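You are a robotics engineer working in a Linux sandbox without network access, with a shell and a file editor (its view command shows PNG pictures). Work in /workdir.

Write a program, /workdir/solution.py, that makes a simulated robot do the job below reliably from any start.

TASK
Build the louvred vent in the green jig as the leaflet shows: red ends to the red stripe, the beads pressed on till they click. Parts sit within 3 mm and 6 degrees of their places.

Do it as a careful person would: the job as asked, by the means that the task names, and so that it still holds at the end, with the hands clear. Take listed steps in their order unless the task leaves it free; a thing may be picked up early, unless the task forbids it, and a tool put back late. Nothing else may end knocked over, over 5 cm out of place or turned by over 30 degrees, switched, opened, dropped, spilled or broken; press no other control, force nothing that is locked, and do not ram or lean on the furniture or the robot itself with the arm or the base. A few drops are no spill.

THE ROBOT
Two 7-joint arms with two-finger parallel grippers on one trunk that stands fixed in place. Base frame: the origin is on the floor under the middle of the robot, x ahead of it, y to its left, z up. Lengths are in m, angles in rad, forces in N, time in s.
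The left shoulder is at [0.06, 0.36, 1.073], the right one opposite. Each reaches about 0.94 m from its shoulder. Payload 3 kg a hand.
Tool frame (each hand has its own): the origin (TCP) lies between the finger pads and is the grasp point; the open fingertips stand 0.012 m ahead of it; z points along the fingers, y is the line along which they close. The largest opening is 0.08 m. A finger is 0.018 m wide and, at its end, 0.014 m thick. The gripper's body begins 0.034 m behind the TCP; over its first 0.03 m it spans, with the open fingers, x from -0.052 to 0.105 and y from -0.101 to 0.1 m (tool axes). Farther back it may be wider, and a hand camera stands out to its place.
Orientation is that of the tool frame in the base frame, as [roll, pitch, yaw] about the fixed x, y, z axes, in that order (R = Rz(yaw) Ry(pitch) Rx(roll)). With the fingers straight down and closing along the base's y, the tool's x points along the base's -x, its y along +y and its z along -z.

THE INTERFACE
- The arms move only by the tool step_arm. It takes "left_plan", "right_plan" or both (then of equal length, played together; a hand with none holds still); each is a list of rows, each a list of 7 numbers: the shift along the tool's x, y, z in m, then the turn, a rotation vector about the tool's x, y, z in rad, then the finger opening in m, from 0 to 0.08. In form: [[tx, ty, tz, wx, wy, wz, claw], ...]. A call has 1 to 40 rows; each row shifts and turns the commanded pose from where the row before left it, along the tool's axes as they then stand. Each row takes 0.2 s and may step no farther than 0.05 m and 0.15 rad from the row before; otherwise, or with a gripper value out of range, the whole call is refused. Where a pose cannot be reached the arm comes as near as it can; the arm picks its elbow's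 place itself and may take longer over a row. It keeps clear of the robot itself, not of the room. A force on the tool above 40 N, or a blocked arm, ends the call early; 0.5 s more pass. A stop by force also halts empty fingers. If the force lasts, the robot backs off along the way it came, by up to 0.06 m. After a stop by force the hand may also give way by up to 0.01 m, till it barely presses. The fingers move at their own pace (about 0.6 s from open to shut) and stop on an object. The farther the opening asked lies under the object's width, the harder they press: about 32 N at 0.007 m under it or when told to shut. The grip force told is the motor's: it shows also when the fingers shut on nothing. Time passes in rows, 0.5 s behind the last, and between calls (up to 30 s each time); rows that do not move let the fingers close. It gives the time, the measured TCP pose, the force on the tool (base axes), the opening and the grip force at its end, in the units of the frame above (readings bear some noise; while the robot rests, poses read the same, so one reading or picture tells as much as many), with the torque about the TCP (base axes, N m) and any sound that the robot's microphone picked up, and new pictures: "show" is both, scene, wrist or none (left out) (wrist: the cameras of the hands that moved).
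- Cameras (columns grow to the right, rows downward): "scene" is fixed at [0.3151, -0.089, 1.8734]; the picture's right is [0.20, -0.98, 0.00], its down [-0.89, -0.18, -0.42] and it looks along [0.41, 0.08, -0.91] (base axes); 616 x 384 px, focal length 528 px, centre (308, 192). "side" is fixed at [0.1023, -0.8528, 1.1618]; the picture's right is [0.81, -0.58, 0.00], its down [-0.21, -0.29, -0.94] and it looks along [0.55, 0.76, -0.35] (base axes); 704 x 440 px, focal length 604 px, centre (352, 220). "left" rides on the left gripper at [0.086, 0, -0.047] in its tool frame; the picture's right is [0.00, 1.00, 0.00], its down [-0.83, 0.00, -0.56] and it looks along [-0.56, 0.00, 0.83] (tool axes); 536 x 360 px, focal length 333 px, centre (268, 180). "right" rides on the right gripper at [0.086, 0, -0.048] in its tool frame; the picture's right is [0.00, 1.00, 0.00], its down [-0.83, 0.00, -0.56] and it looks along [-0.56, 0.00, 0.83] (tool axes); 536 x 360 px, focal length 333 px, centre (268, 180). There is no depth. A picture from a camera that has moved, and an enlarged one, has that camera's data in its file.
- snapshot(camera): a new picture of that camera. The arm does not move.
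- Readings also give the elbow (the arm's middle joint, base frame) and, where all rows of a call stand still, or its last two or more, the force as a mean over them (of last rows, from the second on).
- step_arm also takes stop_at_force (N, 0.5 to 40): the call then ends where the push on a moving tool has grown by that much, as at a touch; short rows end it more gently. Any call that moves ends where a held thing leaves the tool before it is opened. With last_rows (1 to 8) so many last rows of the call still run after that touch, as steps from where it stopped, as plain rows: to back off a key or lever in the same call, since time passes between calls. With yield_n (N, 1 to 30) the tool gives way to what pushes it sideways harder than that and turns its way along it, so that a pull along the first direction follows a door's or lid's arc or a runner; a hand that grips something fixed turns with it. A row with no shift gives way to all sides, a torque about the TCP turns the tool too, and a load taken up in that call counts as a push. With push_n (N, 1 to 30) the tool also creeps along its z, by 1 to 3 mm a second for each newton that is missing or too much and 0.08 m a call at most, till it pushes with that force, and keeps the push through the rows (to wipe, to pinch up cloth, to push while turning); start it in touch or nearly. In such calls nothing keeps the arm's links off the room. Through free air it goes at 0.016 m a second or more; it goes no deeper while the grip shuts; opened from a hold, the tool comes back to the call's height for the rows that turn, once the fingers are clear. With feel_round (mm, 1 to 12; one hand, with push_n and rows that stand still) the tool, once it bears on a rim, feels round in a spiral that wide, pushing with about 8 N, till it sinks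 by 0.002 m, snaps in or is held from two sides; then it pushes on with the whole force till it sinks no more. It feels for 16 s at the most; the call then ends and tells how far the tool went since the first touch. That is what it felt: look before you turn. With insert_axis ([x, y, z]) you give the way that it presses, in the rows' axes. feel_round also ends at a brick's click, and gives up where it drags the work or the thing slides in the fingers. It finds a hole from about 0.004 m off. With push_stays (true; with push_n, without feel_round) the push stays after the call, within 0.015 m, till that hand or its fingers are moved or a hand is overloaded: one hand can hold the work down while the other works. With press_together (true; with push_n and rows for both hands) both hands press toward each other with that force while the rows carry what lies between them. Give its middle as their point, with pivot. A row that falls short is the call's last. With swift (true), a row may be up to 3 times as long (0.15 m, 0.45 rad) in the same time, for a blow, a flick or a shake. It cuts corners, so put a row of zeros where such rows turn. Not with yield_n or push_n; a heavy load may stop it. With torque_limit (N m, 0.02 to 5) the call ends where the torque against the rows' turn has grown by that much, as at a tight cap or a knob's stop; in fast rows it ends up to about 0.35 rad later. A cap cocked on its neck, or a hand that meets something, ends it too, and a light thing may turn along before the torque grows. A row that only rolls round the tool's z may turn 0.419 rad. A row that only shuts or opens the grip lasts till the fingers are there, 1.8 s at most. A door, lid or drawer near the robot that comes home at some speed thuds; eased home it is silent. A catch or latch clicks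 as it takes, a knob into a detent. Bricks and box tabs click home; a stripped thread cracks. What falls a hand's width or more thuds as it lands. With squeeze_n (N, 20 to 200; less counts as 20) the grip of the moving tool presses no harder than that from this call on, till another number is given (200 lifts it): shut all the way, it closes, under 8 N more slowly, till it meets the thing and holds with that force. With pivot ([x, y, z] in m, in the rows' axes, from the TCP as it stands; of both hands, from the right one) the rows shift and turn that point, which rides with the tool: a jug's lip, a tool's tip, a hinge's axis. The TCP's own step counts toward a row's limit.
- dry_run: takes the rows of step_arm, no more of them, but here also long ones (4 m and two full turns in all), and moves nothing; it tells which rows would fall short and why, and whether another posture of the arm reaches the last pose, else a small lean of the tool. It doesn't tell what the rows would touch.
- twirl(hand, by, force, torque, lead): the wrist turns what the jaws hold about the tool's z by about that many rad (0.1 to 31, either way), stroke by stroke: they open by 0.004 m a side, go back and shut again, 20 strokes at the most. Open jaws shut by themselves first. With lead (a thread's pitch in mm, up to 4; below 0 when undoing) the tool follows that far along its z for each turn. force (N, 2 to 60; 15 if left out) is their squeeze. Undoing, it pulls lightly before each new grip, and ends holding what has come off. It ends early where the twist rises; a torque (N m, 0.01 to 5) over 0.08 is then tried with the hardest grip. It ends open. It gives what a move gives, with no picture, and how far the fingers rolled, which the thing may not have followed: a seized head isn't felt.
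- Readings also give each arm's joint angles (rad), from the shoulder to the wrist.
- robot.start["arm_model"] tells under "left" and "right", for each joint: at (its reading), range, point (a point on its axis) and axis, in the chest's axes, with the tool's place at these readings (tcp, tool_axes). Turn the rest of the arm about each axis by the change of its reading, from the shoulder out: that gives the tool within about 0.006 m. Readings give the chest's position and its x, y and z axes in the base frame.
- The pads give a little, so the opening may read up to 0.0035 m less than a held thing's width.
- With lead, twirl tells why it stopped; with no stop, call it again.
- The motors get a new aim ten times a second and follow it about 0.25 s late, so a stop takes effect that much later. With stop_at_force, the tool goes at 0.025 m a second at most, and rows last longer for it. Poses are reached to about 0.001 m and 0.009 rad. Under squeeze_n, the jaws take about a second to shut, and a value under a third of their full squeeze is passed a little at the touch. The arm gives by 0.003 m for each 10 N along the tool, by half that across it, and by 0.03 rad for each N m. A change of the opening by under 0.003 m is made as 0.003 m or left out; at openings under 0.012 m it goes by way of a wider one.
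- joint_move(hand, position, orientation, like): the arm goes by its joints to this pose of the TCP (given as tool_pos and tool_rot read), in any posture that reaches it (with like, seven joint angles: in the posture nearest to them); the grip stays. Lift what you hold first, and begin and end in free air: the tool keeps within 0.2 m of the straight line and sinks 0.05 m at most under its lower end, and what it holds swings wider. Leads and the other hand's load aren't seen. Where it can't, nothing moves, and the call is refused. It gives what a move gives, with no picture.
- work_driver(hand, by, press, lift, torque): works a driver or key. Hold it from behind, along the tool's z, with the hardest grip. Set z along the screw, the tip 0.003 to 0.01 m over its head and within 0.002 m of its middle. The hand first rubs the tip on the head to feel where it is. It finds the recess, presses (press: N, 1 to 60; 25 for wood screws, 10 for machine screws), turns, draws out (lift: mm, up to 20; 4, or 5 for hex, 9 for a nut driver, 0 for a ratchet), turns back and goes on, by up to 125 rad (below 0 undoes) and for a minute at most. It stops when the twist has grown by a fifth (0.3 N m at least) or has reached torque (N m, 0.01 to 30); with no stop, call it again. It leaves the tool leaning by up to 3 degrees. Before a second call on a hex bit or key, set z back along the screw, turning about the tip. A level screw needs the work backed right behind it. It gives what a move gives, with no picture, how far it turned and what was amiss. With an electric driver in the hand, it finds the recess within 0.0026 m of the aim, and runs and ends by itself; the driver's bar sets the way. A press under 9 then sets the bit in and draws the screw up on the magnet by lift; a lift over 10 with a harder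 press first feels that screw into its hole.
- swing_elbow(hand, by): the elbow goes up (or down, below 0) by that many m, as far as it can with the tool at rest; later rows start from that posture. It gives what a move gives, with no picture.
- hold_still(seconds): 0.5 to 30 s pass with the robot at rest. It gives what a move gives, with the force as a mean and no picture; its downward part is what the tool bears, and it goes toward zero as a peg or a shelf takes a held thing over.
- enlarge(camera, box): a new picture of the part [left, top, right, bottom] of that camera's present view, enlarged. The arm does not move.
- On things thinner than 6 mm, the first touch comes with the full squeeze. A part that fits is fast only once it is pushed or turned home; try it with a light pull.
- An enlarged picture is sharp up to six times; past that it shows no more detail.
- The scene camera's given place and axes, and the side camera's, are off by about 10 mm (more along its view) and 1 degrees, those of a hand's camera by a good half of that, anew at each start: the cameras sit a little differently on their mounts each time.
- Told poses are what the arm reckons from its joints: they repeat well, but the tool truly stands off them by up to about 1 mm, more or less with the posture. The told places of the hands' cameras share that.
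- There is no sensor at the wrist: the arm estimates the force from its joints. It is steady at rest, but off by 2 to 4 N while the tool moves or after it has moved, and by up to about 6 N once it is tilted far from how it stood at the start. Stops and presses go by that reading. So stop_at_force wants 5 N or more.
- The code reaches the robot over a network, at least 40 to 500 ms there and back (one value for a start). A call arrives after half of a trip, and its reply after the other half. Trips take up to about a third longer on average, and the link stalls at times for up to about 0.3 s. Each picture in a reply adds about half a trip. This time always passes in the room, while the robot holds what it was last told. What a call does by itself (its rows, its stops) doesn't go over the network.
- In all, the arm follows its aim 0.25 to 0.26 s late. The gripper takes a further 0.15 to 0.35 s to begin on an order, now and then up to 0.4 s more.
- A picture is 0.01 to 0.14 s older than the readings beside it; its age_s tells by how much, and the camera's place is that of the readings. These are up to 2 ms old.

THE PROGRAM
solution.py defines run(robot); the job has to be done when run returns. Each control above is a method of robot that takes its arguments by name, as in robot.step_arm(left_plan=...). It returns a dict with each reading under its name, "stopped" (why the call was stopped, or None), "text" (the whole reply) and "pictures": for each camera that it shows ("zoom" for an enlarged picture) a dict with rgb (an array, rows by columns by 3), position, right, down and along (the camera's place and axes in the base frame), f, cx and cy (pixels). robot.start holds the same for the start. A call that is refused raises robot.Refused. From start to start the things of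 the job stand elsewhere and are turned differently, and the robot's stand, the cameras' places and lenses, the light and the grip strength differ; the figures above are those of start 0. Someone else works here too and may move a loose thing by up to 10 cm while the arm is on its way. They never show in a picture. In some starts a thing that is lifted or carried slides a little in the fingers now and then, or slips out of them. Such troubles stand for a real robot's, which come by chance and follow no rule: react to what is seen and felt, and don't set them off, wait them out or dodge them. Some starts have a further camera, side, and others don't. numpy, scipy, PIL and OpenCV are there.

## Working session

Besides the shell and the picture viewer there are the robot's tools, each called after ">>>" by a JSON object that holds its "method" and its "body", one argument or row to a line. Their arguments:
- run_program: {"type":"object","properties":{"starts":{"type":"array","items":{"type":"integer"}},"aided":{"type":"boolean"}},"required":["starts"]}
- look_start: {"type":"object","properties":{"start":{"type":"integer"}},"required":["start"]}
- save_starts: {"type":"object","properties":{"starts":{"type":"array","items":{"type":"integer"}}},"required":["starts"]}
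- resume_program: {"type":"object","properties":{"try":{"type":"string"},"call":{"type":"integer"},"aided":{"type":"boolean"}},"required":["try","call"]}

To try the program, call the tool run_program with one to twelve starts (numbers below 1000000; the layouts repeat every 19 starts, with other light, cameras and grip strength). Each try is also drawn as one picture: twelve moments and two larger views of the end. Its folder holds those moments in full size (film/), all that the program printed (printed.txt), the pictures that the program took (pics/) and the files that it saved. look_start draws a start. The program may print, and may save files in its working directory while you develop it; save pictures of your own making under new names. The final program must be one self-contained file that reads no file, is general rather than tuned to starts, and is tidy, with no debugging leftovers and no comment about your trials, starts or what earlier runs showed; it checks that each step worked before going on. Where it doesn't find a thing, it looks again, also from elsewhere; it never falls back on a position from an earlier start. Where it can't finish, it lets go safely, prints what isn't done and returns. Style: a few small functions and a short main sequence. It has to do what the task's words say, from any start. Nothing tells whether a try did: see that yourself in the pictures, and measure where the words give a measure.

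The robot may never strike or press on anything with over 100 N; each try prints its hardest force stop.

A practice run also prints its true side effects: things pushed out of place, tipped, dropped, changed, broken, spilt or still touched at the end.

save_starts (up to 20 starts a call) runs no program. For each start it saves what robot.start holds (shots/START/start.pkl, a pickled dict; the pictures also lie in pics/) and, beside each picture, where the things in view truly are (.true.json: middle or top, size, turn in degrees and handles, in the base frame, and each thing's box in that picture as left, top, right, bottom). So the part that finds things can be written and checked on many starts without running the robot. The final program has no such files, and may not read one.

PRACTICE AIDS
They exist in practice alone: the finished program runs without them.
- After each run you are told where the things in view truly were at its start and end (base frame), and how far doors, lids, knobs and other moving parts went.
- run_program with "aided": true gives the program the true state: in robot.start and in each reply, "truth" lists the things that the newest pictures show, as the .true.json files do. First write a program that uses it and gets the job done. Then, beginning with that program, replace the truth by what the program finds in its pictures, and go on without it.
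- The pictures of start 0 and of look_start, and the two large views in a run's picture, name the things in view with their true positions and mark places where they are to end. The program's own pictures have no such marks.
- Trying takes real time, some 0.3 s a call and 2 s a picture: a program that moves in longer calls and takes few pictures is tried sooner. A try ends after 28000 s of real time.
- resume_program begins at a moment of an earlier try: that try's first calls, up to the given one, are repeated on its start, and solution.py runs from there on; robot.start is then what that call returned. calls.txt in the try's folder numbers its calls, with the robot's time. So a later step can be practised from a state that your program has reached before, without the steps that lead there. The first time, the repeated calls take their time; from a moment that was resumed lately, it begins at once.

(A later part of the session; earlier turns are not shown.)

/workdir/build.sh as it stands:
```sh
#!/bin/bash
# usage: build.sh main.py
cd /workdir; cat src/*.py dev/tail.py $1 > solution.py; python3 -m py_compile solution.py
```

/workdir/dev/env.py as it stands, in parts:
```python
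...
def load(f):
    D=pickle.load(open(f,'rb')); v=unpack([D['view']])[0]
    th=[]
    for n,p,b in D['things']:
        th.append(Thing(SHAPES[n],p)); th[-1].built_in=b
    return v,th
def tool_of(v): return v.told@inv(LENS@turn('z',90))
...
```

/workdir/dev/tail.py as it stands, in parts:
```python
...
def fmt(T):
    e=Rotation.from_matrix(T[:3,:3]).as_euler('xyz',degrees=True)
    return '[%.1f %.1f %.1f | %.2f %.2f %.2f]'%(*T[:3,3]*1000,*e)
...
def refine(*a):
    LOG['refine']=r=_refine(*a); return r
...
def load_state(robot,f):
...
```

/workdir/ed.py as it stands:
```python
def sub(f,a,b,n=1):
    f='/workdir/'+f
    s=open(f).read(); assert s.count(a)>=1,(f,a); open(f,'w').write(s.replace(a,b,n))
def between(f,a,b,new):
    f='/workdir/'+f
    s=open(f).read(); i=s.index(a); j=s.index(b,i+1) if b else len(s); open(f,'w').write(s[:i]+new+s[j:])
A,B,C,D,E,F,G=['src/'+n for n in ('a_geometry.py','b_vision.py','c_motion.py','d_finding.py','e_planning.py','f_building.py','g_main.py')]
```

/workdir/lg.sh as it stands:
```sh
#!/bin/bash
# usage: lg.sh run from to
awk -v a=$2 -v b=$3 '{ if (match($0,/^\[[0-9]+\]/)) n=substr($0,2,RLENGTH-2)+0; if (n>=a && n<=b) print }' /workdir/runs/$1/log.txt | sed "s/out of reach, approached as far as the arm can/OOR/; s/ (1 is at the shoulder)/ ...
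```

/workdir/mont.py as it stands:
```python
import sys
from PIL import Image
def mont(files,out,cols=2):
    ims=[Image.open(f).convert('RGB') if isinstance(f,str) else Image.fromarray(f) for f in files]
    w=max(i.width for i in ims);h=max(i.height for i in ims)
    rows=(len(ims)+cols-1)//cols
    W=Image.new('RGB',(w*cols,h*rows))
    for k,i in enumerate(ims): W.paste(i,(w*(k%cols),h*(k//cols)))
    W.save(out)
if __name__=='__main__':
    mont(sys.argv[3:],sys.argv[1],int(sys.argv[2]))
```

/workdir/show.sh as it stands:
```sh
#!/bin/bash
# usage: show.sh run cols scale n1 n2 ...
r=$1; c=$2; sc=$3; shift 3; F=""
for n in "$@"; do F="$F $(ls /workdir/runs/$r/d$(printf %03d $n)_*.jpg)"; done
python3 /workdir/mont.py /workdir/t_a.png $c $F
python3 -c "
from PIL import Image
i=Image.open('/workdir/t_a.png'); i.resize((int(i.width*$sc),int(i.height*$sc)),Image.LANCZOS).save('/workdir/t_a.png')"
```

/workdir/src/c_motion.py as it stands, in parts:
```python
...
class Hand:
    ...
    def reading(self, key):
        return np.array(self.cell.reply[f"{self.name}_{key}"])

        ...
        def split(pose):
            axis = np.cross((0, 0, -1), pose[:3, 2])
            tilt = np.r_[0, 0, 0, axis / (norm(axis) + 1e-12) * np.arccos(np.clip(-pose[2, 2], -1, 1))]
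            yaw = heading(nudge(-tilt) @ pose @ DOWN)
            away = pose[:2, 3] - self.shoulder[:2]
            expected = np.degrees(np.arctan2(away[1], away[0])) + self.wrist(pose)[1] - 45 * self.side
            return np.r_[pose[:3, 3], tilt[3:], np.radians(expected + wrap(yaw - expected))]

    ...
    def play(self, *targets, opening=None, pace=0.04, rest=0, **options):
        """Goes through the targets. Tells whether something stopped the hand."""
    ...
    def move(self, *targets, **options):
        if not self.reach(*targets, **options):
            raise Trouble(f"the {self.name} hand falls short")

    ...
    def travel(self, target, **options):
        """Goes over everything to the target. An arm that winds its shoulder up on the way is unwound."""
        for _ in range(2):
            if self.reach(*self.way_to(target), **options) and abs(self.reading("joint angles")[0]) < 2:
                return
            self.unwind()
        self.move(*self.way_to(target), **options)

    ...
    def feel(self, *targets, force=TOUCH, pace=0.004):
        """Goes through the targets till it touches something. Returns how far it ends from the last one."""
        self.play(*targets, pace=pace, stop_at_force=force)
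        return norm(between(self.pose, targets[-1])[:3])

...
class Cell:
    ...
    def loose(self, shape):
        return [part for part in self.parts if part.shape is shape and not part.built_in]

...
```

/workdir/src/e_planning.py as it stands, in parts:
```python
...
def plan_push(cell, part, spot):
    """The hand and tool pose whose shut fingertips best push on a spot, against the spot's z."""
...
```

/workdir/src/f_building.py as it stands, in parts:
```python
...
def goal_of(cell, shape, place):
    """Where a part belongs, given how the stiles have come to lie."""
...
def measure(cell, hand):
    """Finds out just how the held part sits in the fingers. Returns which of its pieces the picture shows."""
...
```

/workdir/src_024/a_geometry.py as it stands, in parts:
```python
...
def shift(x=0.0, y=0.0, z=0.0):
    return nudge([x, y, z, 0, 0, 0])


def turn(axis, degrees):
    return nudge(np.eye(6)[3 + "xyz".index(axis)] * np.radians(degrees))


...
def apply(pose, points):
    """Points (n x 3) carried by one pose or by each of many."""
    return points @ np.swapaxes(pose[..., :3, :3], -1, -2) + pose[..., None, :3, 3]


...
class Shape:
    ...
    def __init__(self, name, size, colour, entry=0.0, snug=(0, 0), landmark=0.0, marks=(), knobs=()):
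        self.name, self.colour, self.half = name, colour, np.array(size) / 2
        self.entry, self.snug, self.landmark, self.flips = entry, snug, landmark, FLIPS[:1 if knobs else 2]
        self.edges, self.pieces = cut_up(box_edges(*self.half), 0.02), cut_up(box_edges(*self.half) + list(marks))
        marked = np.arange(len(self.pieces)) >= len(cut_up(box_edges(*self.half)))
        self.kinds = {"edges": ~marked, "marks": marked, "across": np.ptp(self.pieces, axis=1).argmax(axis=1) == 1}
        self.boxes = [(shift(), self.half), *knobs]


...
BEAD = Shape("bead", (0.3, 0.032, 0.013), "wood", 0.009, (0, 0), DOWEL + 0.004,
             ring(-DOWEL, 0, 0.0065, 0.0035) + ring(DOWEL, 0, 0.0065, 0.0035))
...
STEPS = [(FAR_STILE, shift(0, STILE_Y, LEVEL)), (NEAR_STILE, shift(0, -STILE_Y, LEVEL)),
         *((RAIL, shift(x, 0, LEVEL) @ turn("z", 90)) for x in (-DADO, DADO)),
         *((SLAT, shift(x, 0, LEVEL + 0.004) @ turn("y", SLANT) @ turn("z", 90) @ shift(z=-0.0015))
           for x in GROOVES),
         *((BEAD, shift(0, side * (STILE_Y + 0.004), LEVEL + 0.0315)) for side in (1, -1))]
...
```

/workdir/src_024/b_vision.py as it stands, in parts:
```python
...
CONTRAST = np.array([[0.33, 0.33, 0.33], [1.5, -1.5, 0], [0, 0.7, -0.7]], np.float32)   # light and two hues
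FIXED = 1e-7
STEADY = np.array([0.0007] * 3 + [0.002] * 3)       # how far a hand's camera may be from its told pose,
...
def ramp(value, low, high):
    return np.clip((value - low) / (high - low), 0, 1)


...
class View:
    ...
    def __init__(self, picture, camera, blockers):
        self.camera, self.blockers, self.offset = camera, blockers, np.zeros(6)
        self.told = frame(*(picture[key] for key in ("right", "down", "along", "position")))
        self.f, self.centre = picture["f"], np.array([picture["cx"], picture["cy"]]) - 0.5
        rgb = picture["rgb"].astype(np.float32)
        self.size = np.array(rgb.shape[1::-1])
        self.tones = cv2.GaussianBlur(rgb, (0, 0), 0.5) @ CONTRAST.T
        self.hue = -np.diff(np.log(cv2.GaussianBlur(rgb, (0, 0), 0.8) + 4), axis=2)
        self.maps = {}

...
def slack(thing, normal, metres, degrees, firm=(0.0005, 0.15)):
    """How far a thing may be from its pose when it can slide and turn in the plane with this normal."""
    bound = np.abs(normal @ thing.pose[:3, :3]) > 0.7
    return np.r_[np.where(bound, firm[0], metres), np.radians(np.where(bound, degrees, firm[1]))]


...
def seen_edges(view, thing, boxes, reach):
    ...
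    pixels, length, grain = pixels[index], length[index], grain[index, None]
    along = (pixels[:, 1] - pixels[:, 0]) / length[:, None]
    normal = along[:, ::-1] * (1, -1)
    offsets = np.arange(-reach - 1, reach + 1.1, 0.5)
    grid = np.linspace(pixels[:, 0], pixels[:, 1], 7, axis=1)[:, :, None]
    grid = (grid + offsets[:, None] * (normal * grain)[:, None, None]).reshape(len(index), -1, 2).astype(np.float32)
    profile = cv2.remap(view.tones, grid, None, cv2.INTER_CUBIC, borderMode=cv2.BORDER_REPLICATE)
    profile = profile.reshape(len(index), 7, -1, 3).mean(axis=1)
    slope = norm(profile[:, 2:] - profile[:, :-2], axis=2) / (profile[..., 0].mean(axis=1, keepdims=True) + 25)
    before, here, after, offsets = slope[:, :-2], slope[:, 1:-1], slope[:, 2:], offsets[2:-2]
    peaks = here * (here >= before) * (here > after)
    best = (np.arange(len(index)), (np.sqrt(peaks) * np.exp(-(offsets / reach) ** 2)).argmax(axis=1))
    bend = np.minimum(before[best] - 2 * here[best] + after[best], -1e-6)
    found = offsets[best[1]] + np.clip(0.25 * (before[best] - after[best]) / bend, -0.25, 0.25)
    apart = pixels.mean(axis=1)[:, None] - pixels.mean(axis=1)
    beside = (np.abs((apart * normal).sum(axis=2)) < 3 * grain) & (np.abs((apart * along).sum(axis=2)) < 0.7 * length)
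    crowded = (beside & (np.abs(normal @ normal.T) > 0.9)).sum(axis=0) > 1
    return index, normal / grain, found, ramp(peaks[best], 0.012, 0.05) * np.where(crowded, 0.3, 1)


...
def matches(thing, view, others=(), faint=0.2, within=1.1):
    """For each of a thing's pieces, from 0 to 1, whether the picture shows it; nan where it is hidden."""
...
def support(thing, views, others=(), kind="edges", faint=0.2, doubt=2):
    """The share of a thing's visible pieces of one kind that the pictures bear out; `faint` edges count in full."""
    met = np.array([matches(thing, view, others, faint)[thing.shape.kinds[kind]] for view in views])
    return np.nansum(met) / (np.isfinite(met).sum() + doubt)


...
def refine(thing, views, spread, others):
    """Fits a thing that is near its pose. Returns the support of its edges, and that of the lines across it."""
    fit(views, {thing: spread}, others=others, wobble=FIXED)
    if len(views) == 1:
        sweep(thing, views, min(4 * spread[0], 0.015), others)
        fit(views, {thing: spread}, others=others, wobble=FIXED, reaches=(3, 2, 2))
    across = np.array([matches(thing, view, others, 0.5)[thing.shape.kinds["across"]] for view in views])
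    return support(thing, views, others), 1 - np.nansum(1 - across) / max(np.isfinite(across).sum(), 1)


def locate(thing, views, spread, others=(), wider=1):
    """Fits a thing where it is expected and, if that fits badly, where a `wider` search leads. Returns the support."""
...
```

View /workdir/t_a.png

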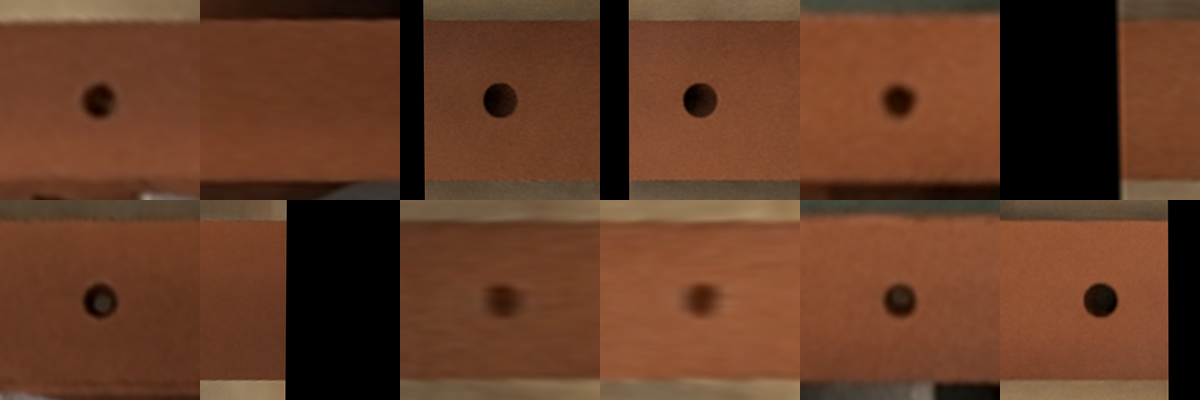

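```bash
cd /workdir && cat > dev/m_x.py <<'E'
def run(robot):
    cell,k=load_state(robot,'/workdir/runs/027_start38/state10.pkl')
    for h in cell.hands: h.aim=h.pose
    goal=goal_of(cell,*STEPS[k]); part=cell.loose(BEAD)[0]; part.pose=goal
    hand,pose=plan_push(cell,part,goal@shift(0,0,0.0065)); print(hand.name,fmt(pose))
    hand.travel(shift(z=0.018)@pose,opening=0)
    hand.feel(shift(z=-0.005)@pose,force=7,pace=0.002)
    for i in range(14):
        hand.play(shift(z=-0.001)@hand.aim,rest=2); r=cell.reply
        print(i,'%.1f'%((hand.pose-pose)[2,3]*1000),'%.1f'%((hand.aim-pose)[2,3]*1000),r[hand.name+'_contact_force'],r[hand.name+'_finger_gap'],r['stopped'],r.get('heard'),hand.reading('joint angles').round(2))
        if r['stopped'] or r[hand.name+'_contact_force'][2]>33: break
    hand.move(shift(z=0.03)@pose)
E
./build.sh dev/m_x.py
```

```text
(no output)
```

>>> {"method": "resume_program", "body": {
  "try": "027_start38",
  "call": 705
}}

```text
start 38: the program ran to its end; ended at 1679 s after 17 calls; force stops 0; side effects: none; picture: runs/029_start38/film.png
truly, at the start (base frame, m): near stile middle [0.811, -0.19, 0.751], turned -170.0 degrees; far stile middle [0.755, -0.275, 0.751], turned 1.0 degrees; end rail middle [0.906, 0.091, 0.747], turned 36.0 degrees; end rail middle [0.81, 0.398, 0.747], turned -30.0 degrees; louvre slat middle [0.655, 0.455, 0.751], turned -90.0 degrees; louvre slat middle [0.655, 0.419, 0.751], turned -90.0 degrees; louvre slat middle [0.655, 0.383, 0.751], turned -90.0 degrees; louvre slat middle [0.655, 0.347, 0.751], turned -90.0 degrees; louvre slat middle [0.655, 0.311, 0.751], turned -90.0 degrees; louvre slat middle [0.655, 0.275, 0.751], turned -90.0 degrees; face bead middle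 [0.72, -0.322, 0.728], turned 0.0 degrees; face bead middle [0.788, -0.459, 0.728], turned 36.0 degrees
truly, at the end (base frame, m): near stile middle [0.622, 0.051, 0.761], turned -90.0 degrees; far stile middle [0.798, 0.05, 0.761], turned -90.0 degrees; end rail middle [0.71, -0.084, 0.757], turned 90.0 degrees; end rail middle [0.71, 0.184, 0.757], turned -90.0 degrees; louvre slat middle [0.709, 0.141, 0.76], turned -90.0 degrees; louvre slat middle [0.709, 0.105, 0.76], turned -90.0 degrees; louvre slat middle [0.709, 0.069, 0.76], turned -90.0 degrees; louvre slat middle [0.71, 0.033, 0.76], turned -90.0 degrees; louvre slat middle [0.709, -0.003, 0.76], turned -90.0 degrees; louvre slat middle [0.709, -0.039, 0.76], turned -90.0 degrees; face bead middle [0.802, 0.05, 0.788], turned -90.0 degrees; face bead middle [0.788, -0.459, 0.728], turned 36.0 degrees; vent leaflet middle [1.133, 0.012, 0.855], turned -94.0 degrees
left [799.7 51.5 806.2 | 180.00 10.00 150.00]
0 2.6 1.4 [-3.0, -0.3, 3.3] 0.0 None None [ 0.43  1.08 -0.06  1.1   0.1   0.79 -0.19]
1 2.7 0.4 [-1.9, -0.1, 4.9] 0.0 None None [ 0.43  1.08 -0.06  1.1   0.1   0.78 -0.19]
2 2.6 -0.6 [-3.4, 0.1, 6.5] 0.0 None None [ 0.43  1.08 -0.06  1.1   0.1   0.79 -0.19]
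3 2.6 -1.6 [-1.7, -1.4, 7.3] 0.0 None None [ 0.43  1.08 -0.06  1.1   0.11  0.78 -0.19]
4 2.6 -2.6 [-4.9, 0.7, 9.4] 0.0 None None [ 0.43  1.08 -0.06  1.1   0.1   0.79 -0.19]
5 2.6 -3.6 [-3.3, -0.8, 10.4] 0.0 None None [ 0.43  1.08 -0.06  1.1   0.11  0.78 -0.19]
6 2.6 -4.6 [-3.6, -0.7, 11.8] 0.0 None None [ 0.43  1.08 -0.06  1.1   0.11  0.78 -0.19]
7 2.6 -5.6 [-4.3, -0.5, 13.3] 0.0 None None [ 0.43  1.08 -0.06  1.1   0.11  0.78 -0.19]
8 2.6 -6.6 [-5.0, -0.2, 14.8] 0.0 None None [ 0.43  1.08 -0.06  1.1   0.11  0.78 -0.19]
9 2.6 -7.6 [-5.7, 0.2, 16.3] 0.0 None None [ 0.43  1.08 -0.06  1.1   0.11  0.78 -0.19]
10 2.6 -8.6 [-6.5, 0.5, 17.9] 0.0 None None [ 0.43  1.08 -0.06  1.1   0.11  0.78 -0.19]
11 2.6 -9.6 [-7.0, 0.6, 19.4] 0.0 None None [ 0.43  1.08 -0.06  1.1   0.11  0.78 -0.19]
12 2.6 -10.6 [-7.9, 1.2, 20.9] 0.0 None None [ 0.43  1.09 -0.06  1.09  0.11  0.78 -0.19]
13 2.6 -11.6 [-8.8, 1.5, 22.6] 0.0 None None [ 0.43  1.09 -0.06  1.09  0.11  0.78 -0.19]
```

```bash
cd /workdir && cat > dev/m_x.py <<'E'
def run(robot):
    cell,k=load_state(robot,'/workdir/runs/027_start38/state10.pkl')
    for h in cell.hands: h.aim=h.pose
    goal=goal_of(cell,*STEPS[k]); part=cell.loose(BEAD)[0]; part.pose=goal
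    hand,pose=plan_push(cell,part,goal@shift(0,0,0.0065)); print(hand.name,fmt(pose))
    def rep(n):
        r=cell.reply; print(n,'%.1f'%((hand.pose-pose)[2,3]*1000),r[hand.name+'_contact_force'],str(r['stopped'])[:100],r.get('heard'))
    for n in 'bbbaaaabbb':
        hand.travel(shift(z=0.0186)@pose,opening=0)
        if n=='a': hand.feel(shift(z=-0.0008*33)@pose,force=33,pace=0.002)
        else:
            hand.feel(shift(z=-0.005)@pose,force=7,pace=0.002)
            hand.play(rest=25,push_n=28)
        rep(n)
        hand.move(shift(z=0.02)@pose,pace=0.02)
E
./build.sh dev/m_x.py
```

```text
(no output)
```

>>> {"method": "resume_program", "body": {
  "try": "027_start38",
  "call": 705
}}

```text
start 38: the program crashed; ended at 1689 s after 18 calls; force stops 1, the hardest at 76 N; side effects: wj bead1 is still touched; picture: runs/030_start38/film.png
truly, at the start (base frame, m): near stile middle [0.811, -0.19, 0.751], turned -170.0 degrees; far stile middle [0.755, -0.275, 0.751], turned 1.0 degrees; end rail middle [0.906, 0.091, 0.747], turned 36.0 degrees; end rail middle [0.81, 0.398, 0.747], turned -30.0 degrees; louvre slat middle [0.655, 0.455, 0.751], turned -90.0 degrees; louvre slat middle [0.655, 0.419, 0.751], turned -90.0 degrees; louvre slat middle [0.655, 0.383, 0.751], turned -90.0 degrees; louvre slat middle [0.655, 0.347, 0.751], turned -90.0 degrees; louvre slat middle [0.655, 0.311, 0.751], turned -90.0 degrees; louvre slat middle [0.655, 0.275, 0.751], turned -90.0 degrees; face bead middle [0.72, -0.322, 0.728], turned 0.0 degrees; face bead middle [0.788, -0.459, 0.728], turned 36.0 degrees
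truly, at the end (base frame, m): near stile middle [0.622, 0.051, 0.761], turned -90.0 degrees; far stile middle [0.798, 0.05, 0.762], turned -90.0 degrees; end rail middle [0.71, -0.084, 0.757], turned 90.0 degrees; end rail middle [0.71, 0.184, 0.757], turned -90.0 degrees; louvre slat middle [0.708, 0.141, 0.76], turned -90.0 degrees; louvre slat middle [0.708, 0.105, 0.76], turned -90.0 degrees; louvre slat middle [0.708, 0.069, 0.76], turned -90.0 degrees; louvre slat middle [0.708, 0.033, 0.76], turned -90.0 degrees; louvre slat middle [0.708, -0.003, 0.76], turned -90.0 degrees; louvre slat middle [0.708, -0.039, 0.76], turned -90.0 degrees; face bead middle [0.802, 0.05, 0.789], turned -90.0 degrees; face bead middle [0.788, -0.459, 0.728], turned 36.0 degrees; vent leaflet middle [1.133, 0.012, 0.855], turned -94.0 degrees
left [799.7 51.5 806.2 | 180.00 10.00 150.00]
b 4.2 [19.1, -2.6, 21.2] None None
b 2.7 [-2.4, 0.6, 11.0] None None
b 2.5 [-5.8, 0.7, 10.2] None None
a 2.6 [-3.2, -0.5, 5.2] stopped in row 21 (left hand): the force on the tool changed by as much as was asked; the commanded  None
Traceback (most recent call last):
  File "solution.py", line 1505, in run
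    hand.move(shift(z=0.02)@pose,pace=0.02)
    ~~~~~~~~~^^^^^^^^^^^^^^^^^^^^^^^^^^^^^^
  File "solution.py", line 616, in move
    if not self.reach(*targets, **options):
           ~~~~~~~~~~^^^^^^^^^^^^^^^^^^^^^
  File "solution.py", line 606, in reach
    raise Trouble(f"the {self.name} hand was {self.cell.reply['stopped']}")
<run_path>.Trouble: the left hand was stopped in row 1 (left hand): the force on the tool passed its limit at 76 N (the readings are from after the stop); the commanded pose is now the measured one
```

```bash
cd /workdir && ./lg.sh 027_start46 172 400 | cut -c1-330 | sed 's/(.bead., .\[[^]]*\].), //g' | cut -c1-200; for r in 027_start49 027_start59; do grep -B4 "TROUBLE" runs/$r/log.txt | cut -c1-150; done;  ls runs/027_start46/*.jpg | xargs -n1 basename | sed 's/.jpg//' | awk '{printf "%s ", $0}' | sed 's/d0*//g; s/_measure/m/g; s/_examine/e/g; s/_sight/s/g; s/_survey/v/g; s/_inspect/i/g; s/_pick/P/g'
```

```text
[173]   measure 0.89 1.00 err [-0.33 -0.01 0.78 | -0.08 -0.04 0.01] in hand [-0.59 -0.06 0.36 | -0.03 0.23 0.05]
[175]   sight err [-0.38 0.30 0.87 | -0.03 -0.06 0.10] kept 16/16, 2/2
[177]   lined up [0.46 0.22 0.29 | 0.11 -0.03 -0.02]
[178]   started [0.30 0.31 44.68 | 0.18 0.06 0.04] [-2.6 -2.6 -0.7]
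[179]   sight err [-0.46 0.79 0.81 | 0.07 -0.07 0.22] kept 13/13, 1/1
[180]   in [1.10 -0.04 3.42 | 0.23 0.16 -0.06] short 4.0 [-2.5 -1.6 -1.1]
[187]   inspect 0.89 0.97 [0.00 0.06 -0.16 | -0.56 0.05 0.12]
[187] == step 5 t=373
[187] pick left slat -38/0/-/16 skew 0 open 18
[189]   seen 0.96 [1.12 0.74 -0.05 | -0.09 -0.03 0.04]
[195]    ! ['stopped in row 5 (left hand): the held thing left the tool; the commanded pose is now the measured one']
[195] TROUBLE the slat slipped out of the left hand
[214] parts 12 [('slat', '[653.9 332.7 751.1 | 0.09 -0.09 0.33]'), ('slat', '[654.4 296.2 751.1 | -0.04 -0.10 0.32]
[214] pick left slat 75/10/+/0 skew 15 open 80
[216]   seen 0.66 [-17.55 -1.13 -4.01 | -0.06 0.26 -0.18]
[217]    ! ['stopped in row 2 (left hand): the force on the tool passed its limit at 56 N (the readings are from after the stop); the commanded pose is now the measured one']
[217] TROUBLE the left hand was stopped in row 2 (left hand): the force on the tool passed its limit at 56 N (the readings are from after the stop); the commanded pose is now the measured one
[236] parts 12 [('slat', '[655.0 296.9 751.1 | -0.01 -0.10 0.21]'), ('slat', '[654.7 261.0 751.1 | 0.08 -0.05 0.14]')
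[236] pick left slat 75/10/+/-0 skew 15 open 80
[238]   seen 0.56 [-13.96 -0.15 0.13 | 0.09 -0.15 -0.01]
[241] TROUBLE the left hand falls short
[264] parts 12 [('slat', '[654.0 295.9 751.1 | -0.01 -0.12 0.13]'), ('slat', '[653.9 259.9 751.1 | 0.06 -0.07 0.12]'
[264] pick left slat 75/20/+/0 skew 0 open 59
[266]   seen 0.30 [-4.58 0.20 5.60 | -0.32 -0.03 0.02]
[266] TROUBLE the slat is no longer where it was
[285] parts 12 [('slat', '[654.3 296.4 751.1 | -0.07 -0.16 0.29]'), ('slat', '[654.3 260.5 751.1 | 0.09 -0.06 0.15]
[285] pick left slat 75/20/+/0 skew 0 open 55
[287]   seen 0.27 [-0.47 -0.04 1.63 | 0.00 -0.05 -0.00]
[287] TROUBLE the slat is no longer where it was
[306] parts 12 [('slat', '[654.8 297.0 751.1 | -0.06 -0.16 0.23]'), ('slat', '[654.7 261.2 751.1 | 0.14 -0.07 0.20]
[306] pick left slat 75/20/+/0 skew 0 open 59
[308]   seen 0.27 [1.20 0.33 5.88 | -0.19 0.04 0.13]
[308] TROUBLE the slat is no longer where it was
[308] TROUBLE Traceback (most recent call last):
  File "solution.py", line 1503, in run
    persist(cell,build_in,*STEPS[k])
    ~~~~~~~^^^^^^^^^^^^^^^^^^^^^^^^^
  File "solution.py", line 1392, in persist
    raise Trouble("the same step went wrong again and again")
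<run_path>.Trouble: the same step went wrong again and again

[313] END t=624
[171] == step 5 t=332
[171] pick left slat -38/-10/-/22 skew 0 open 26
[173]   seen 0.97 [1.25 0.34 -0.19 | -0.07 0.06 -0.05]
[178]    ! ['stopped in row 4 (left hand): the held thing left the tool; the commanded pose is now the measured one']
[178] TROUBLE the slat slipped out of the left hand
[161] == step 4 t=340
[161] pick left slat -62/-10/-/22 skew 0 open 26
[164]   seen 0.93 [2.10 -0.05 -0.46 | -0.00 0.02 0.11]
[169]    ! ['stopped in row 4 (left hand): the held thing left the tool; the commanded pose is now the measured one']
[169] TROUBLE the slat slipped out of the left hand
--
[230] == step 5 t=475
[230] pick right slat -50/0/-/16 skew 0 open 18
[233]   seen 0.87 [0.39 -0.65 0.00 | -0.02 0.03 -0.04]
[238]    ! ['stopped in row 4 (right hand): the held thing left the tool; the commanded pose is now the measured one']
[238] TROUBLE the slat slipped out of the right hand
1P 2m 3s 4s 5e 6m 7s 8s 9i 10P 11m 12s 13s 14i 15P 16m 17s 18s 19i 20P 21e 22m 23s 24s 25i 26P 27m 28s 29s 30i 31P 32v 33v 34v 35v 36v 37v 38P 39v 40v 41v 42v 43v 44v 45P 46v 47v 48v 49v 50v 51v 52P 53v 54v 55v 56v 57v 58v 59P 60v 61v 62v 63v 64v 65v 66P 
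```

```bash
cd /workdir && ./show.sh 027_start46 2 0.6 33 38 45 52
```

```text
(no output)
```

View /workdir/t_a.png

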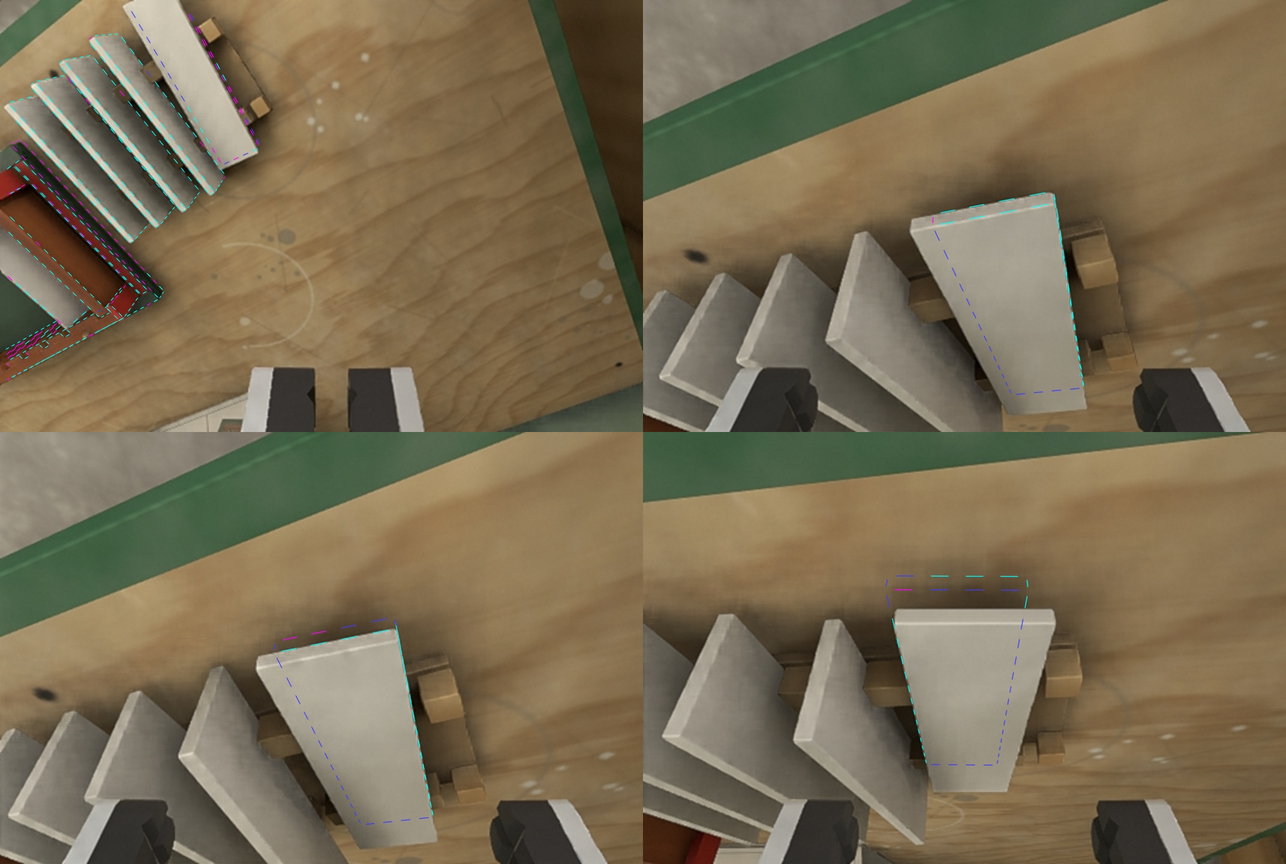

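```bash
cd /workdir && cat > t2.py <<'E'
from dev.env import *
import random
random.seed(1)
fs=[f for f in sorted(glob.glob('runs/02[67]_*/d*_measure.pkl'))]
def held(v,th):
    T=tool_of(v); return min((t for t in th[1:] if not t.built_in),key=lambda t:norm(np.maximum(np.abs(apply(inv(t.pose),T[None,:3,3])[0])-t.shape.half,0)))
rows=[]
for f in fs:
    if not glob.glob(f[:-16]+'d%03d_sight.pkl'%(int(f[-15:-12])+1)) or 'start38' in f: continue
    v,th=load(f); p=held(v,th); T=tool_of(v); o=[t for t in th if t is not p]
    sp=slack(p,T[:3,1],0.001,0.5,(0.0005,0.2))*(2,1,1,1,1,1); P=p.pose
    r=[]
    for d in (0,-0.05,-0.02,0.02,0.05):
        p.pose=P@shift(d); s,a=refine(p,[v],sp,o); r+=[s,a]
    rows.append((f[5:],p.shape.name,r))
for name in ('near stile','far stile','end rail','slat','bead'):
    R=np.array([r for _,n,r in rows if n==name]); m=np.minimum(R[:,::2],R[:,1::2])
    print(name,len(R),'true',np.sort(m[:,0])[:5].round(2),'false ok %d/%d'%((m[:,1:]>0.6).sum(),m[:,1:].size),np.sort(m[:,1:].ravel())[-6:].round(2))
E
time python3 t2.py
```

```text
near stile 13 true [0.71 0.75 0.75 0.79 0.8 ] false ok 29/52 [0.75 0.75 0.77 0.79 0.79 0.86]
far stile 18 true [0.72 0.75 0.75 0.77 0.79] false ok 29/72 [0.75 0.75 0.78 0.78 0.82 0.83]
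end rail 30 true [0.81 0.83 0.86 0.88 0.88] false ok 14/120 [0.71 0.71 0.71 0.71 0.75 0.83]
slat 78 true [0.62 0.67 0.68 0.68 0.73] false ok 84/312 [0.86 0.86 0.87 0.88 0.88 0.88]
bead 24 true [0.77 0.8  0.85 0.85 0.86] false ok 53/96 [0.88 0.88 0.88 0.88 0.88 0.88]
real	0m40.130s
user	0m39.296s
sys	0m0.493s
```

```bash
cd /workdir && cat > t2.py <<'E'
from dev.env import *
fs=[f for f in sorted(glob.glob('runs/02[67]_*/d*_measure.pkl'))]
def held(v,th):
    T=tool_of(v); return min((t for t in th[1:] if not t.built_in),key=lambda t:norm(np.maximum(np.abs(apply(inv(t.pose),T[None,:3,3])[0])-t.shape.half,0)))
rows=[]
for f in fs:
    if not glob.glob(f[:-16]+'d%03d_sight.pkl'%(int(f[-15:-12])+1)) or 'start38' in f: continue
    v,th=load(f); p=held(v,th); T=tool_of(v); o=[t for t in th if t is not p]
    sp=slack(p,T[:3,1],0.001,0.5,(0.0005,0.2))*(2,1,1,1,1,1); P=p.pose
    for d in (0,-0.05,-0.02,0.02,0.05):
        p.pose=P@shift(d); s,a=refine(p,[v],sp,o)
        n=np.isfinite(matches(p,v,o)[p.shape.kinds['across']]).sum()
        rows.append((p.shape.name,d,s,a,n,abs(between(P,p.pose)[0])))
for name in ('near stile','far stile','end rail','slat','bead'):
    R=np.array([r[1:] for r in rows if r[0]==name]); d,s,a,n,e=R.T; ok=np.minimum(s,a)>0.6; t=d==0; fa=(e>0.003)&~t
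    print(name,'true',t.sum(),'rejected',(t&~ok).sum(),'blind',(t&(n==0)).sum(),'a',np.sort(a[t])[:4].round(2),'s',np.sort(s[t])[:4].round(2),'| false',fa.sum(),'ok blind',(fa&ok&(n==0)).sum(),'ok seen',(fa&ok&(n>0)).sum(),np.sort(a[fa&ok&(n>0)])[-8:].round(2))
E
time python3 t2.py
```

```text
near stile true 13 rejected 0 blind 0 a [0.75 0.95 1.   1.  ] s [0.71 0.75 0.79 0.8 ] | false 52 ok blind 0 ok seen 29 [0.85 0.87 0.87 0.94 0.94 0.95 1.   1.  ]
far stile true 18 rejected 0 blind 0 a [0.83 0.88 1.   1.  ] s [0.72 0.75 0.75 0.77] | false 72 ok blind 0 ok seen 29 [0.71 0.72 0.75 0.75 0.78 0.78 0.83 0.83]
end rail true 30 rejected 0 blind 0 a [1. 1. 1. 1.] s [0.81 0.83 0.86 0.88] | false 120 ok blind 13 ok seen 1 [1.]
slat true 78 rejected 0 blind 0 a [0.67 1.   1.   1.  ] s [0.62 0.68 0.68 0.73] | false 312 ok blind 57 ok seen 27 [1. 1. 1. 1. 1. 1. 1. 1.]
bead true 24 rejected 0 blind 0 a [1. 1. 1. 1.] s [0.77 0.8  0.85 0.85] | false 96 ok blind 29 ok seen 24 [0.89 0.96 0.97 0.98 1.   1.   1.   1.  ]
real	0m42.199s
user	0m41.290s
sys	0m0.381s
```

```bash
cd /workdir && cp src/b_vision.py b_old.py && python3 - <<'X'
from ed import *
sub(B,"        self.hue = -np.diff(","        self.noise = np.median(norm(np.diff(self.tones, axis=1), axis=2))\n        self.hue = -np.diff(")
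sub(B,"""    slope = norm(profile[:, 2:] - profile[:, :-2], axis=2) / (profile[..., 0].mean(axis=1, keepdims=True) + 25)
""","""    slope = np.maximum(norm(profile[:, 2:] - profile[:, :-2], axis=2) - KN * view.noise, 0)
    slope /= profile[..., 0].mean(axis=1, keepdims=True) + 25
""")
sub(B,"ramp(peaks[best], 0.012, 0.05)","ramp(peaks[best], LO, HI)")
sub(B,"FIXED = 1e-7","import os; KN,LO,HI=map(float,os.environ.get('K','0.7 0.003 0.04').split())\nFIXED = 1e-7")
sub(B,"""    across = np.array([matches(thing, view, others, 0.5)[thing.shape.kinds["across"]] for view in views])
    return support(thing, views, others), 1 - np.nansum(1 - across) / max(np.isfinite(across).sum(), 1)
""","""    return support(thing, views, others), support(thing, views, others, "across", 0.5, doubt=0.01)
""")
X
python3 - <<'E'
from dev.env import *
for r in sorted(glob.glob('runs/02[67]_*')):
    print(r[-2:],['%.1f'%load(f)[0].noise for f in sorted(glob.glob(r+'/*measure.pkl'))[:4]],end=' ')
E
echo; (K="0.7 0.003 0.04" OMP_NUM_THREADS=1 python3 t2.py > o1.txt & K="1.0 0.003 0.04" OMP_NUM_THREADS=1 python3 t2.py > o2.txt; wait); cat o1.txt o2.txt
```

```text
40 ['0.9', '0.9', '1.1', '2.0'] 43 ['1.2', '1.2', '1.9', '2.1'] 44 ['1.4', '1.4', '1.0', '1.0'] 52 ['0.9', '0.9', '0.9', '0.8'] 54 ['2.4', '2.4', '2.4', '1.0'] 55 ['2.0', '2.0', '1.7', '1.8'] 38 ['1.7', '1.2', '1.5', '1.5'] 41 ['1.6', '1.6', '1.2', '1.2'] 46 ['1.6', '1.6', '1.7', '0.9'] 49 ['1.1', '1.1', '1.1', '1.7'] 51 ['1.1', '1.1', '1.1', '0.9'] 53 ['2.2', '2.2', '1.1', '2.3'] 56 ['1.5', '2.2', '1.5', '2.1'] 59 ['1.9', '1.9', '2.2', '2.3'] 
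near stile true 13 rejected 0 blind 0 a [0.75 0.84 0.96 1.  ] s [0.71 0.75 0.79 0.8 ] | false 52 ok blind 0 ok seen 15 [0.66 0.66 0.69 0.69 0.7  0.72 0.79 0.82]
far stile true 18 rejected 0 blind 0 a [0.83 0.9  0.94 0.98] s [0.72 0.75 0.75 0.77] | false 72 ok blind 0 ok seen 14 [0.66 0.66 0.68 0.69 0.76 0.76 0.82 0.82]
end rail true 30 rejected 0 blind 0 a [1. 1. 1. 1.] s [0.81 0.83 0.86 0.88] | false 120 ok blind 0 ok seen 1 [1.]
slat true 78 rejected 0 blind 0 a [0.66 0.99 0.99 1.  ] s [0.62 0.68 0.68 0.73] | false 312 ok blind 0 ok seen 26 [0.99 0.99 0.99 0.99 0.99 0.99 1.   1.  ]
bead true 24 rejected 0 blind 0 a [1. 1. 1. 1.] s [0.77 0.8  0.85 0.85] | false 96 ok blind 0 ok seen 5 [0.66 0.68 0.7  0.98 1.  ]
near stile true 13 rejected 1 blind 0 a [0.5  0.75 0.9  1.  ] s [0.71 0.75 0.79 0.8 ] | false 52 ok blind 0 ok seen 13 [0.66 0.66 0.66 0.66 0.66 0.66 0.66 0.66]
far stile true 18 rejected 0 blind 0 a [0.81 0.85 0.86 0.88] s [0.72 0.75 0.75 0.77] | false 72 ok blind 0 ok seen 9 [0.66 0.66 0.66 0.66 0.7  0.7  0.73 0.74]
end rail true 30 rejected 0 blind 0 a [1. 1. 1. 1.] s [0.81 0.83 0.86 0.88] | false 120 ok blind 0 ok seen 0 []
slat true 78 rejected 0 blind 0 a [0.66 0.99 0.99 1.  ] s [0.62 0.68 0.68 0.73] | false 312 ok blind 0 ok seen 23 [0.99 0.99 0.99 0.99 0.99 0.99 1.   1.  ]
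bead true 24 rejected 0 blind 0 a [1. 1. 1. 1.] s [0.77 0.8  0.85 0.85] | false 96 ok blind 0 ok seen 1 [1.]
```

```bash
cd /workdir && python3 - <<'X'
from ed import *
sub(B,"import os; KN,LO,HI=map(float,os.environ.get('K','0.7 0.003 0.04').split())\n","")
sub(B,"KN * view.noise","0.8 * view.noise"); sub(B,"LO, HI)","0.003, 0.04)")
sub(A,"argmax(axis=1) == 1}","argmax(axis=1) > 0}")
X
cat > t3.py <<'E'
from dev.env import *
fs=[f for f in sorted(glob.glob('runs/02[567]_*/d*_examine.pkl'))]
def held(v,th): return max((t for t in th[1:] if not t.built_in),key=lambda t:t.pose[2,3])
rows=[]
for f in fs:
    if 'start38' in f and int(f[-15:-12])%3 : continue
    v,th=load(f); p=held(v,th); o=[t for t in th if t is not p]
    sp=slack(p,p.pose[:3,1] if abs(p.pose[2,1])>0.3 and abs(p.pose[2,2])>abs(p.pose[2,1]) else p.pose[:3,2],0.003,2,(0.0005,0.2)); P=p.pose; r=[]
    for d in (0,-0.05,0.02):
        p.pose=P@shift(d)@shift(z=0.004*(d!=0))@turn('y',4*(d!=0)); s=locate(p,[v],sp,o,np.array([10,4,4,4,4,4]))
        r.append('%3.0f %.2f %.2f'%(1000*between(P,p.pose)[0],s,support(p,[v],o,'across',0.5,0.01)))
    print(f[5:-12],p.shape.name[:6],' | '.join(r))
E
(OMP_NUM_THREADS=1 python3 t2.py > o1.txt & OMP_NUM_THREADS=1 python3 t3.py > o2.txt; wait); cat o1.txt o2.txt
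```

```text
near stile true 13 rejected 0 blind 0 a [0.75 0.79 0.94 1.  ] s [0.71 0.75 0.79 0.8 ] | false 52 ok blind 0 ok seen 15 [0.66 0.66 0.66 0.66 0.66 0.66 0.74 0.77]
far stile true 18 rejected 0 blind 0 a [0.83 0.89 0.91 0.95] s [0.72 0.75 0.75 0.77] | false 72 ok blind 0 ok seen 13 [0.66 0.66 0.66 0.66 0.74 0.74 0.79 0.8 ]
end rail true 30 rejected 0 blind 0 a [0.84 0.93 0.96 0.96] s [0.81 0.83 0.86 0.88] | false 120 ok blind 0 ok seen 0 []
slat true 78 rejected 3 blind 0 a [0.6  0.6  0.6  0.64] s [0.62 0.68 0.68 0.73] | false 312 ok blind 0 ok seen 19 [0.99 0.99 0.99 0.99 0.99 0.99 0.99 0.99]
bead true 24 rejected 0 blind 0 a [1. 1. 1. 1.] s [0.77 0.8  0.85 0.85] | false 96 ok blind 0 ok seen 2 [0.61 1.  ]
025_start35/d002 end ra   0 0.96 1.00 |  -0 0.96 1.00 |  -0 0.96 1.00
026_start40/d012 end ra   0 0.86 0.89 |  -0 0.84 0.89 |  -0 0.82 0.74
026_start40/d020 end ra   0 0.88 0.80 |   0 0.87 0.72 |   0 0.92 0.80
026_start40/d025 end ra   0 0.91 1.00 |  -0 0.91 1.00 |  -0 0.91 1.00
026_start40/d045 slat   0 0.92 1.00 |  -0 0.94 1.00 |  -1 0.96 1.00
026_start40/d067 slat  -0 0.90 1.00 |   0 0.92 1.00 |  -0 0.90 1.00
026_start40/d075 slat   0 0.96 1.00 |  -2 0.91 0.60 |   2 0.93 0.80
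026_start43/d017 end ra  -0 0.74 1.00 |  -0 0.76 1.00 |  -0 0.81 1.00
026_start44/d017 end ra  -5 0.58 0.90 |  -5 0.62 1.00 |  -5 0.53 0.80
026_start52/d005 far st   0 0.88 0.81 |   0 0.88 0.81 |   0 0.89 0.81
026_start52/d009 far st   0 0.92 0.85 |  -0 0.93 0.85 |   0 0.92 0.85
026_start52/d020 end ra  -0 0.82 1.00 |  -0 0.89 1.00 |  -0 0.87 1.00
026_start52/d026 end ra   0 0.82 0.86 |  -0 0.82 0.86 |  -0 0.82 0.86
026_start52/d040 slat   0 0.90 0.80 |   0 0.78 0.80 |   0 0.90 0.80
026_start52/d048 slat   0 0.93 1.00 |   0 0.91 0.84 |   0 0.93 0.94
026_start52/d066 slat  -0 0.88 1.00 |  -0 0.88 1.00 |  -0 0.88 1.00
026_start52/d073 slat  -0 0.90 1.00 |  -0 0.90 1.00 |  -0 0.90 1.00
026_start54/d005 far st   0 0.81 0.85 |   0 0.80 0.85 |   0 0.80 0.85
026_start54/d021 end ra   0 0.96 1.00 |   0 0.96 1.00 |  -0 0.96 1.00
026_start54/d030 slat  -0 0.94 1.00 |   0 0.90 1.00 |   0 0.94 1.00
026_start54/d044 slat  -0 0.84 1.00 |   0 0.80 1.00 |   0 0.84 1.00
026_start54/d052 slat  -0 0.92 1.00 |  -0 0.92 1.00 |  -0 0.94 1.00
026_start55/d007 near s  -0 0.78 0.85 |   0 0.76 0.85 |   0 0.78 0.86
026_start55/d016 end ra  -0 0.87 0.95 |   0 0.89 0.95 |   0 0.87 0.95
026_start55/d020 end ra   0 0.82 0.89 |   0 0.89 0.84 |  -0 0.82 0.89
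027_start38/d009 near s   0 0.71 0.85 |   0 0.74 0.85 |   0 0.75 0.85
027_start38/d015 near s   0 0.71 0.82 |   0 0.73 0.82 |   0 0.73 0.82
027_start38/d075 bead   0 0.90 0.72 |  -1 0.93 0.72 |  -1 0.92 0.72
027_start38/d087 bead  -0 0.88 0.69 |  -2 0.90 0.69 |  -1 0.90 0.69
027_start38/d099 bead   0 0.93 0.66 |  -1 0.93 0.73 |  -0 0.93 0.69
027_start38/d105 bead  -0 0.84 0.69 |  -1 0.85 0.69 |  -0 0.85 0.69
027_start38/d111 bead   0 0.95 0.70 |  -0 0.95 0.69 |  -0 0.95 0.70
027_start38/d123 bead   1 0.91 0.69 |  -0 0.93 0.73 |  -0 0.93 0.69
027_start38/d141 bead  -0 0.91 0.79 |  -1 0.93 0.76 |  -0 0.91 0.79
027_start41/d007 near s   0 0.75 0.83 |   0 0.76 0.83 |   0 0.76 0.83
027_start41/d018 end ra  -0 0.75 1.00 |  -0 0.89 1.00 |  -0 0.89 1.00
027_start41/d035 slat   0 0.85 1.00 |  -1 0.90 1.00 |  -0 0.88 1.00
027_start46/d005 far st  -0 0.81 0.83 |  -0 0.82 0.83 |  -0 0.81 0.87
027_start46/d021 end ra   0 0.91 0.93 |   0 0.89 0.93 |   0 0.91 0.93
027_start49/d003 far st   0 0.85 0.92 |  -0 0.85 0.92 |   0 0.85 0.92
027_start49/d019 end ra   0 0.71 0.79 |   0 0.85 0.79 |   0 0.71 0.79
027_start49/d040 slat  -0 0.85 1.00 |  -0 0.75 0.90 |   0 0.88 1.00
027_start49/d052 slat  -0 0.88 1.00 |  -0 0.90 1.00 |  -0 0.90 1.00
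027_start51/d005 far st   0 0.86 0.85 |   0 0.85 0.87 |   0 0.85 0.87
027_start51/d011 near s   0 0.76 0.85 |   0 0.76 0.85 |   0 0.75 0.85
027_start51/d022 end ra   0 0.74 1.00 |  -0 0.83 1.00 |  -0 0.83 1.00
027_start56/d016 end ra  -0 0.85 1.00 |  -0 0.85 1.00 |  -0 0.87 1.00
027_start56/d022 end ra   0 0.80 1.00 |  -0 0.78 1.00 |   0 0.79 1.00
027_start59/d007 near s   0 0.76 0.85 |   0 0.76 0.82 |   0 0.75 0.85
027_start59/d018 end ra  -0 0.67 0.86 |  -0 0.67 0.86 |  -0 0.71 0.86
027_start59/d035 slat   0 0.96 1.00 |  -0 0.96 1.00 |  -0 0.96 1.00
027_start59/d059 slat  -0 0.94 1.00 |  -0 0.94 1.00 |  -0 0.94 1.00
```

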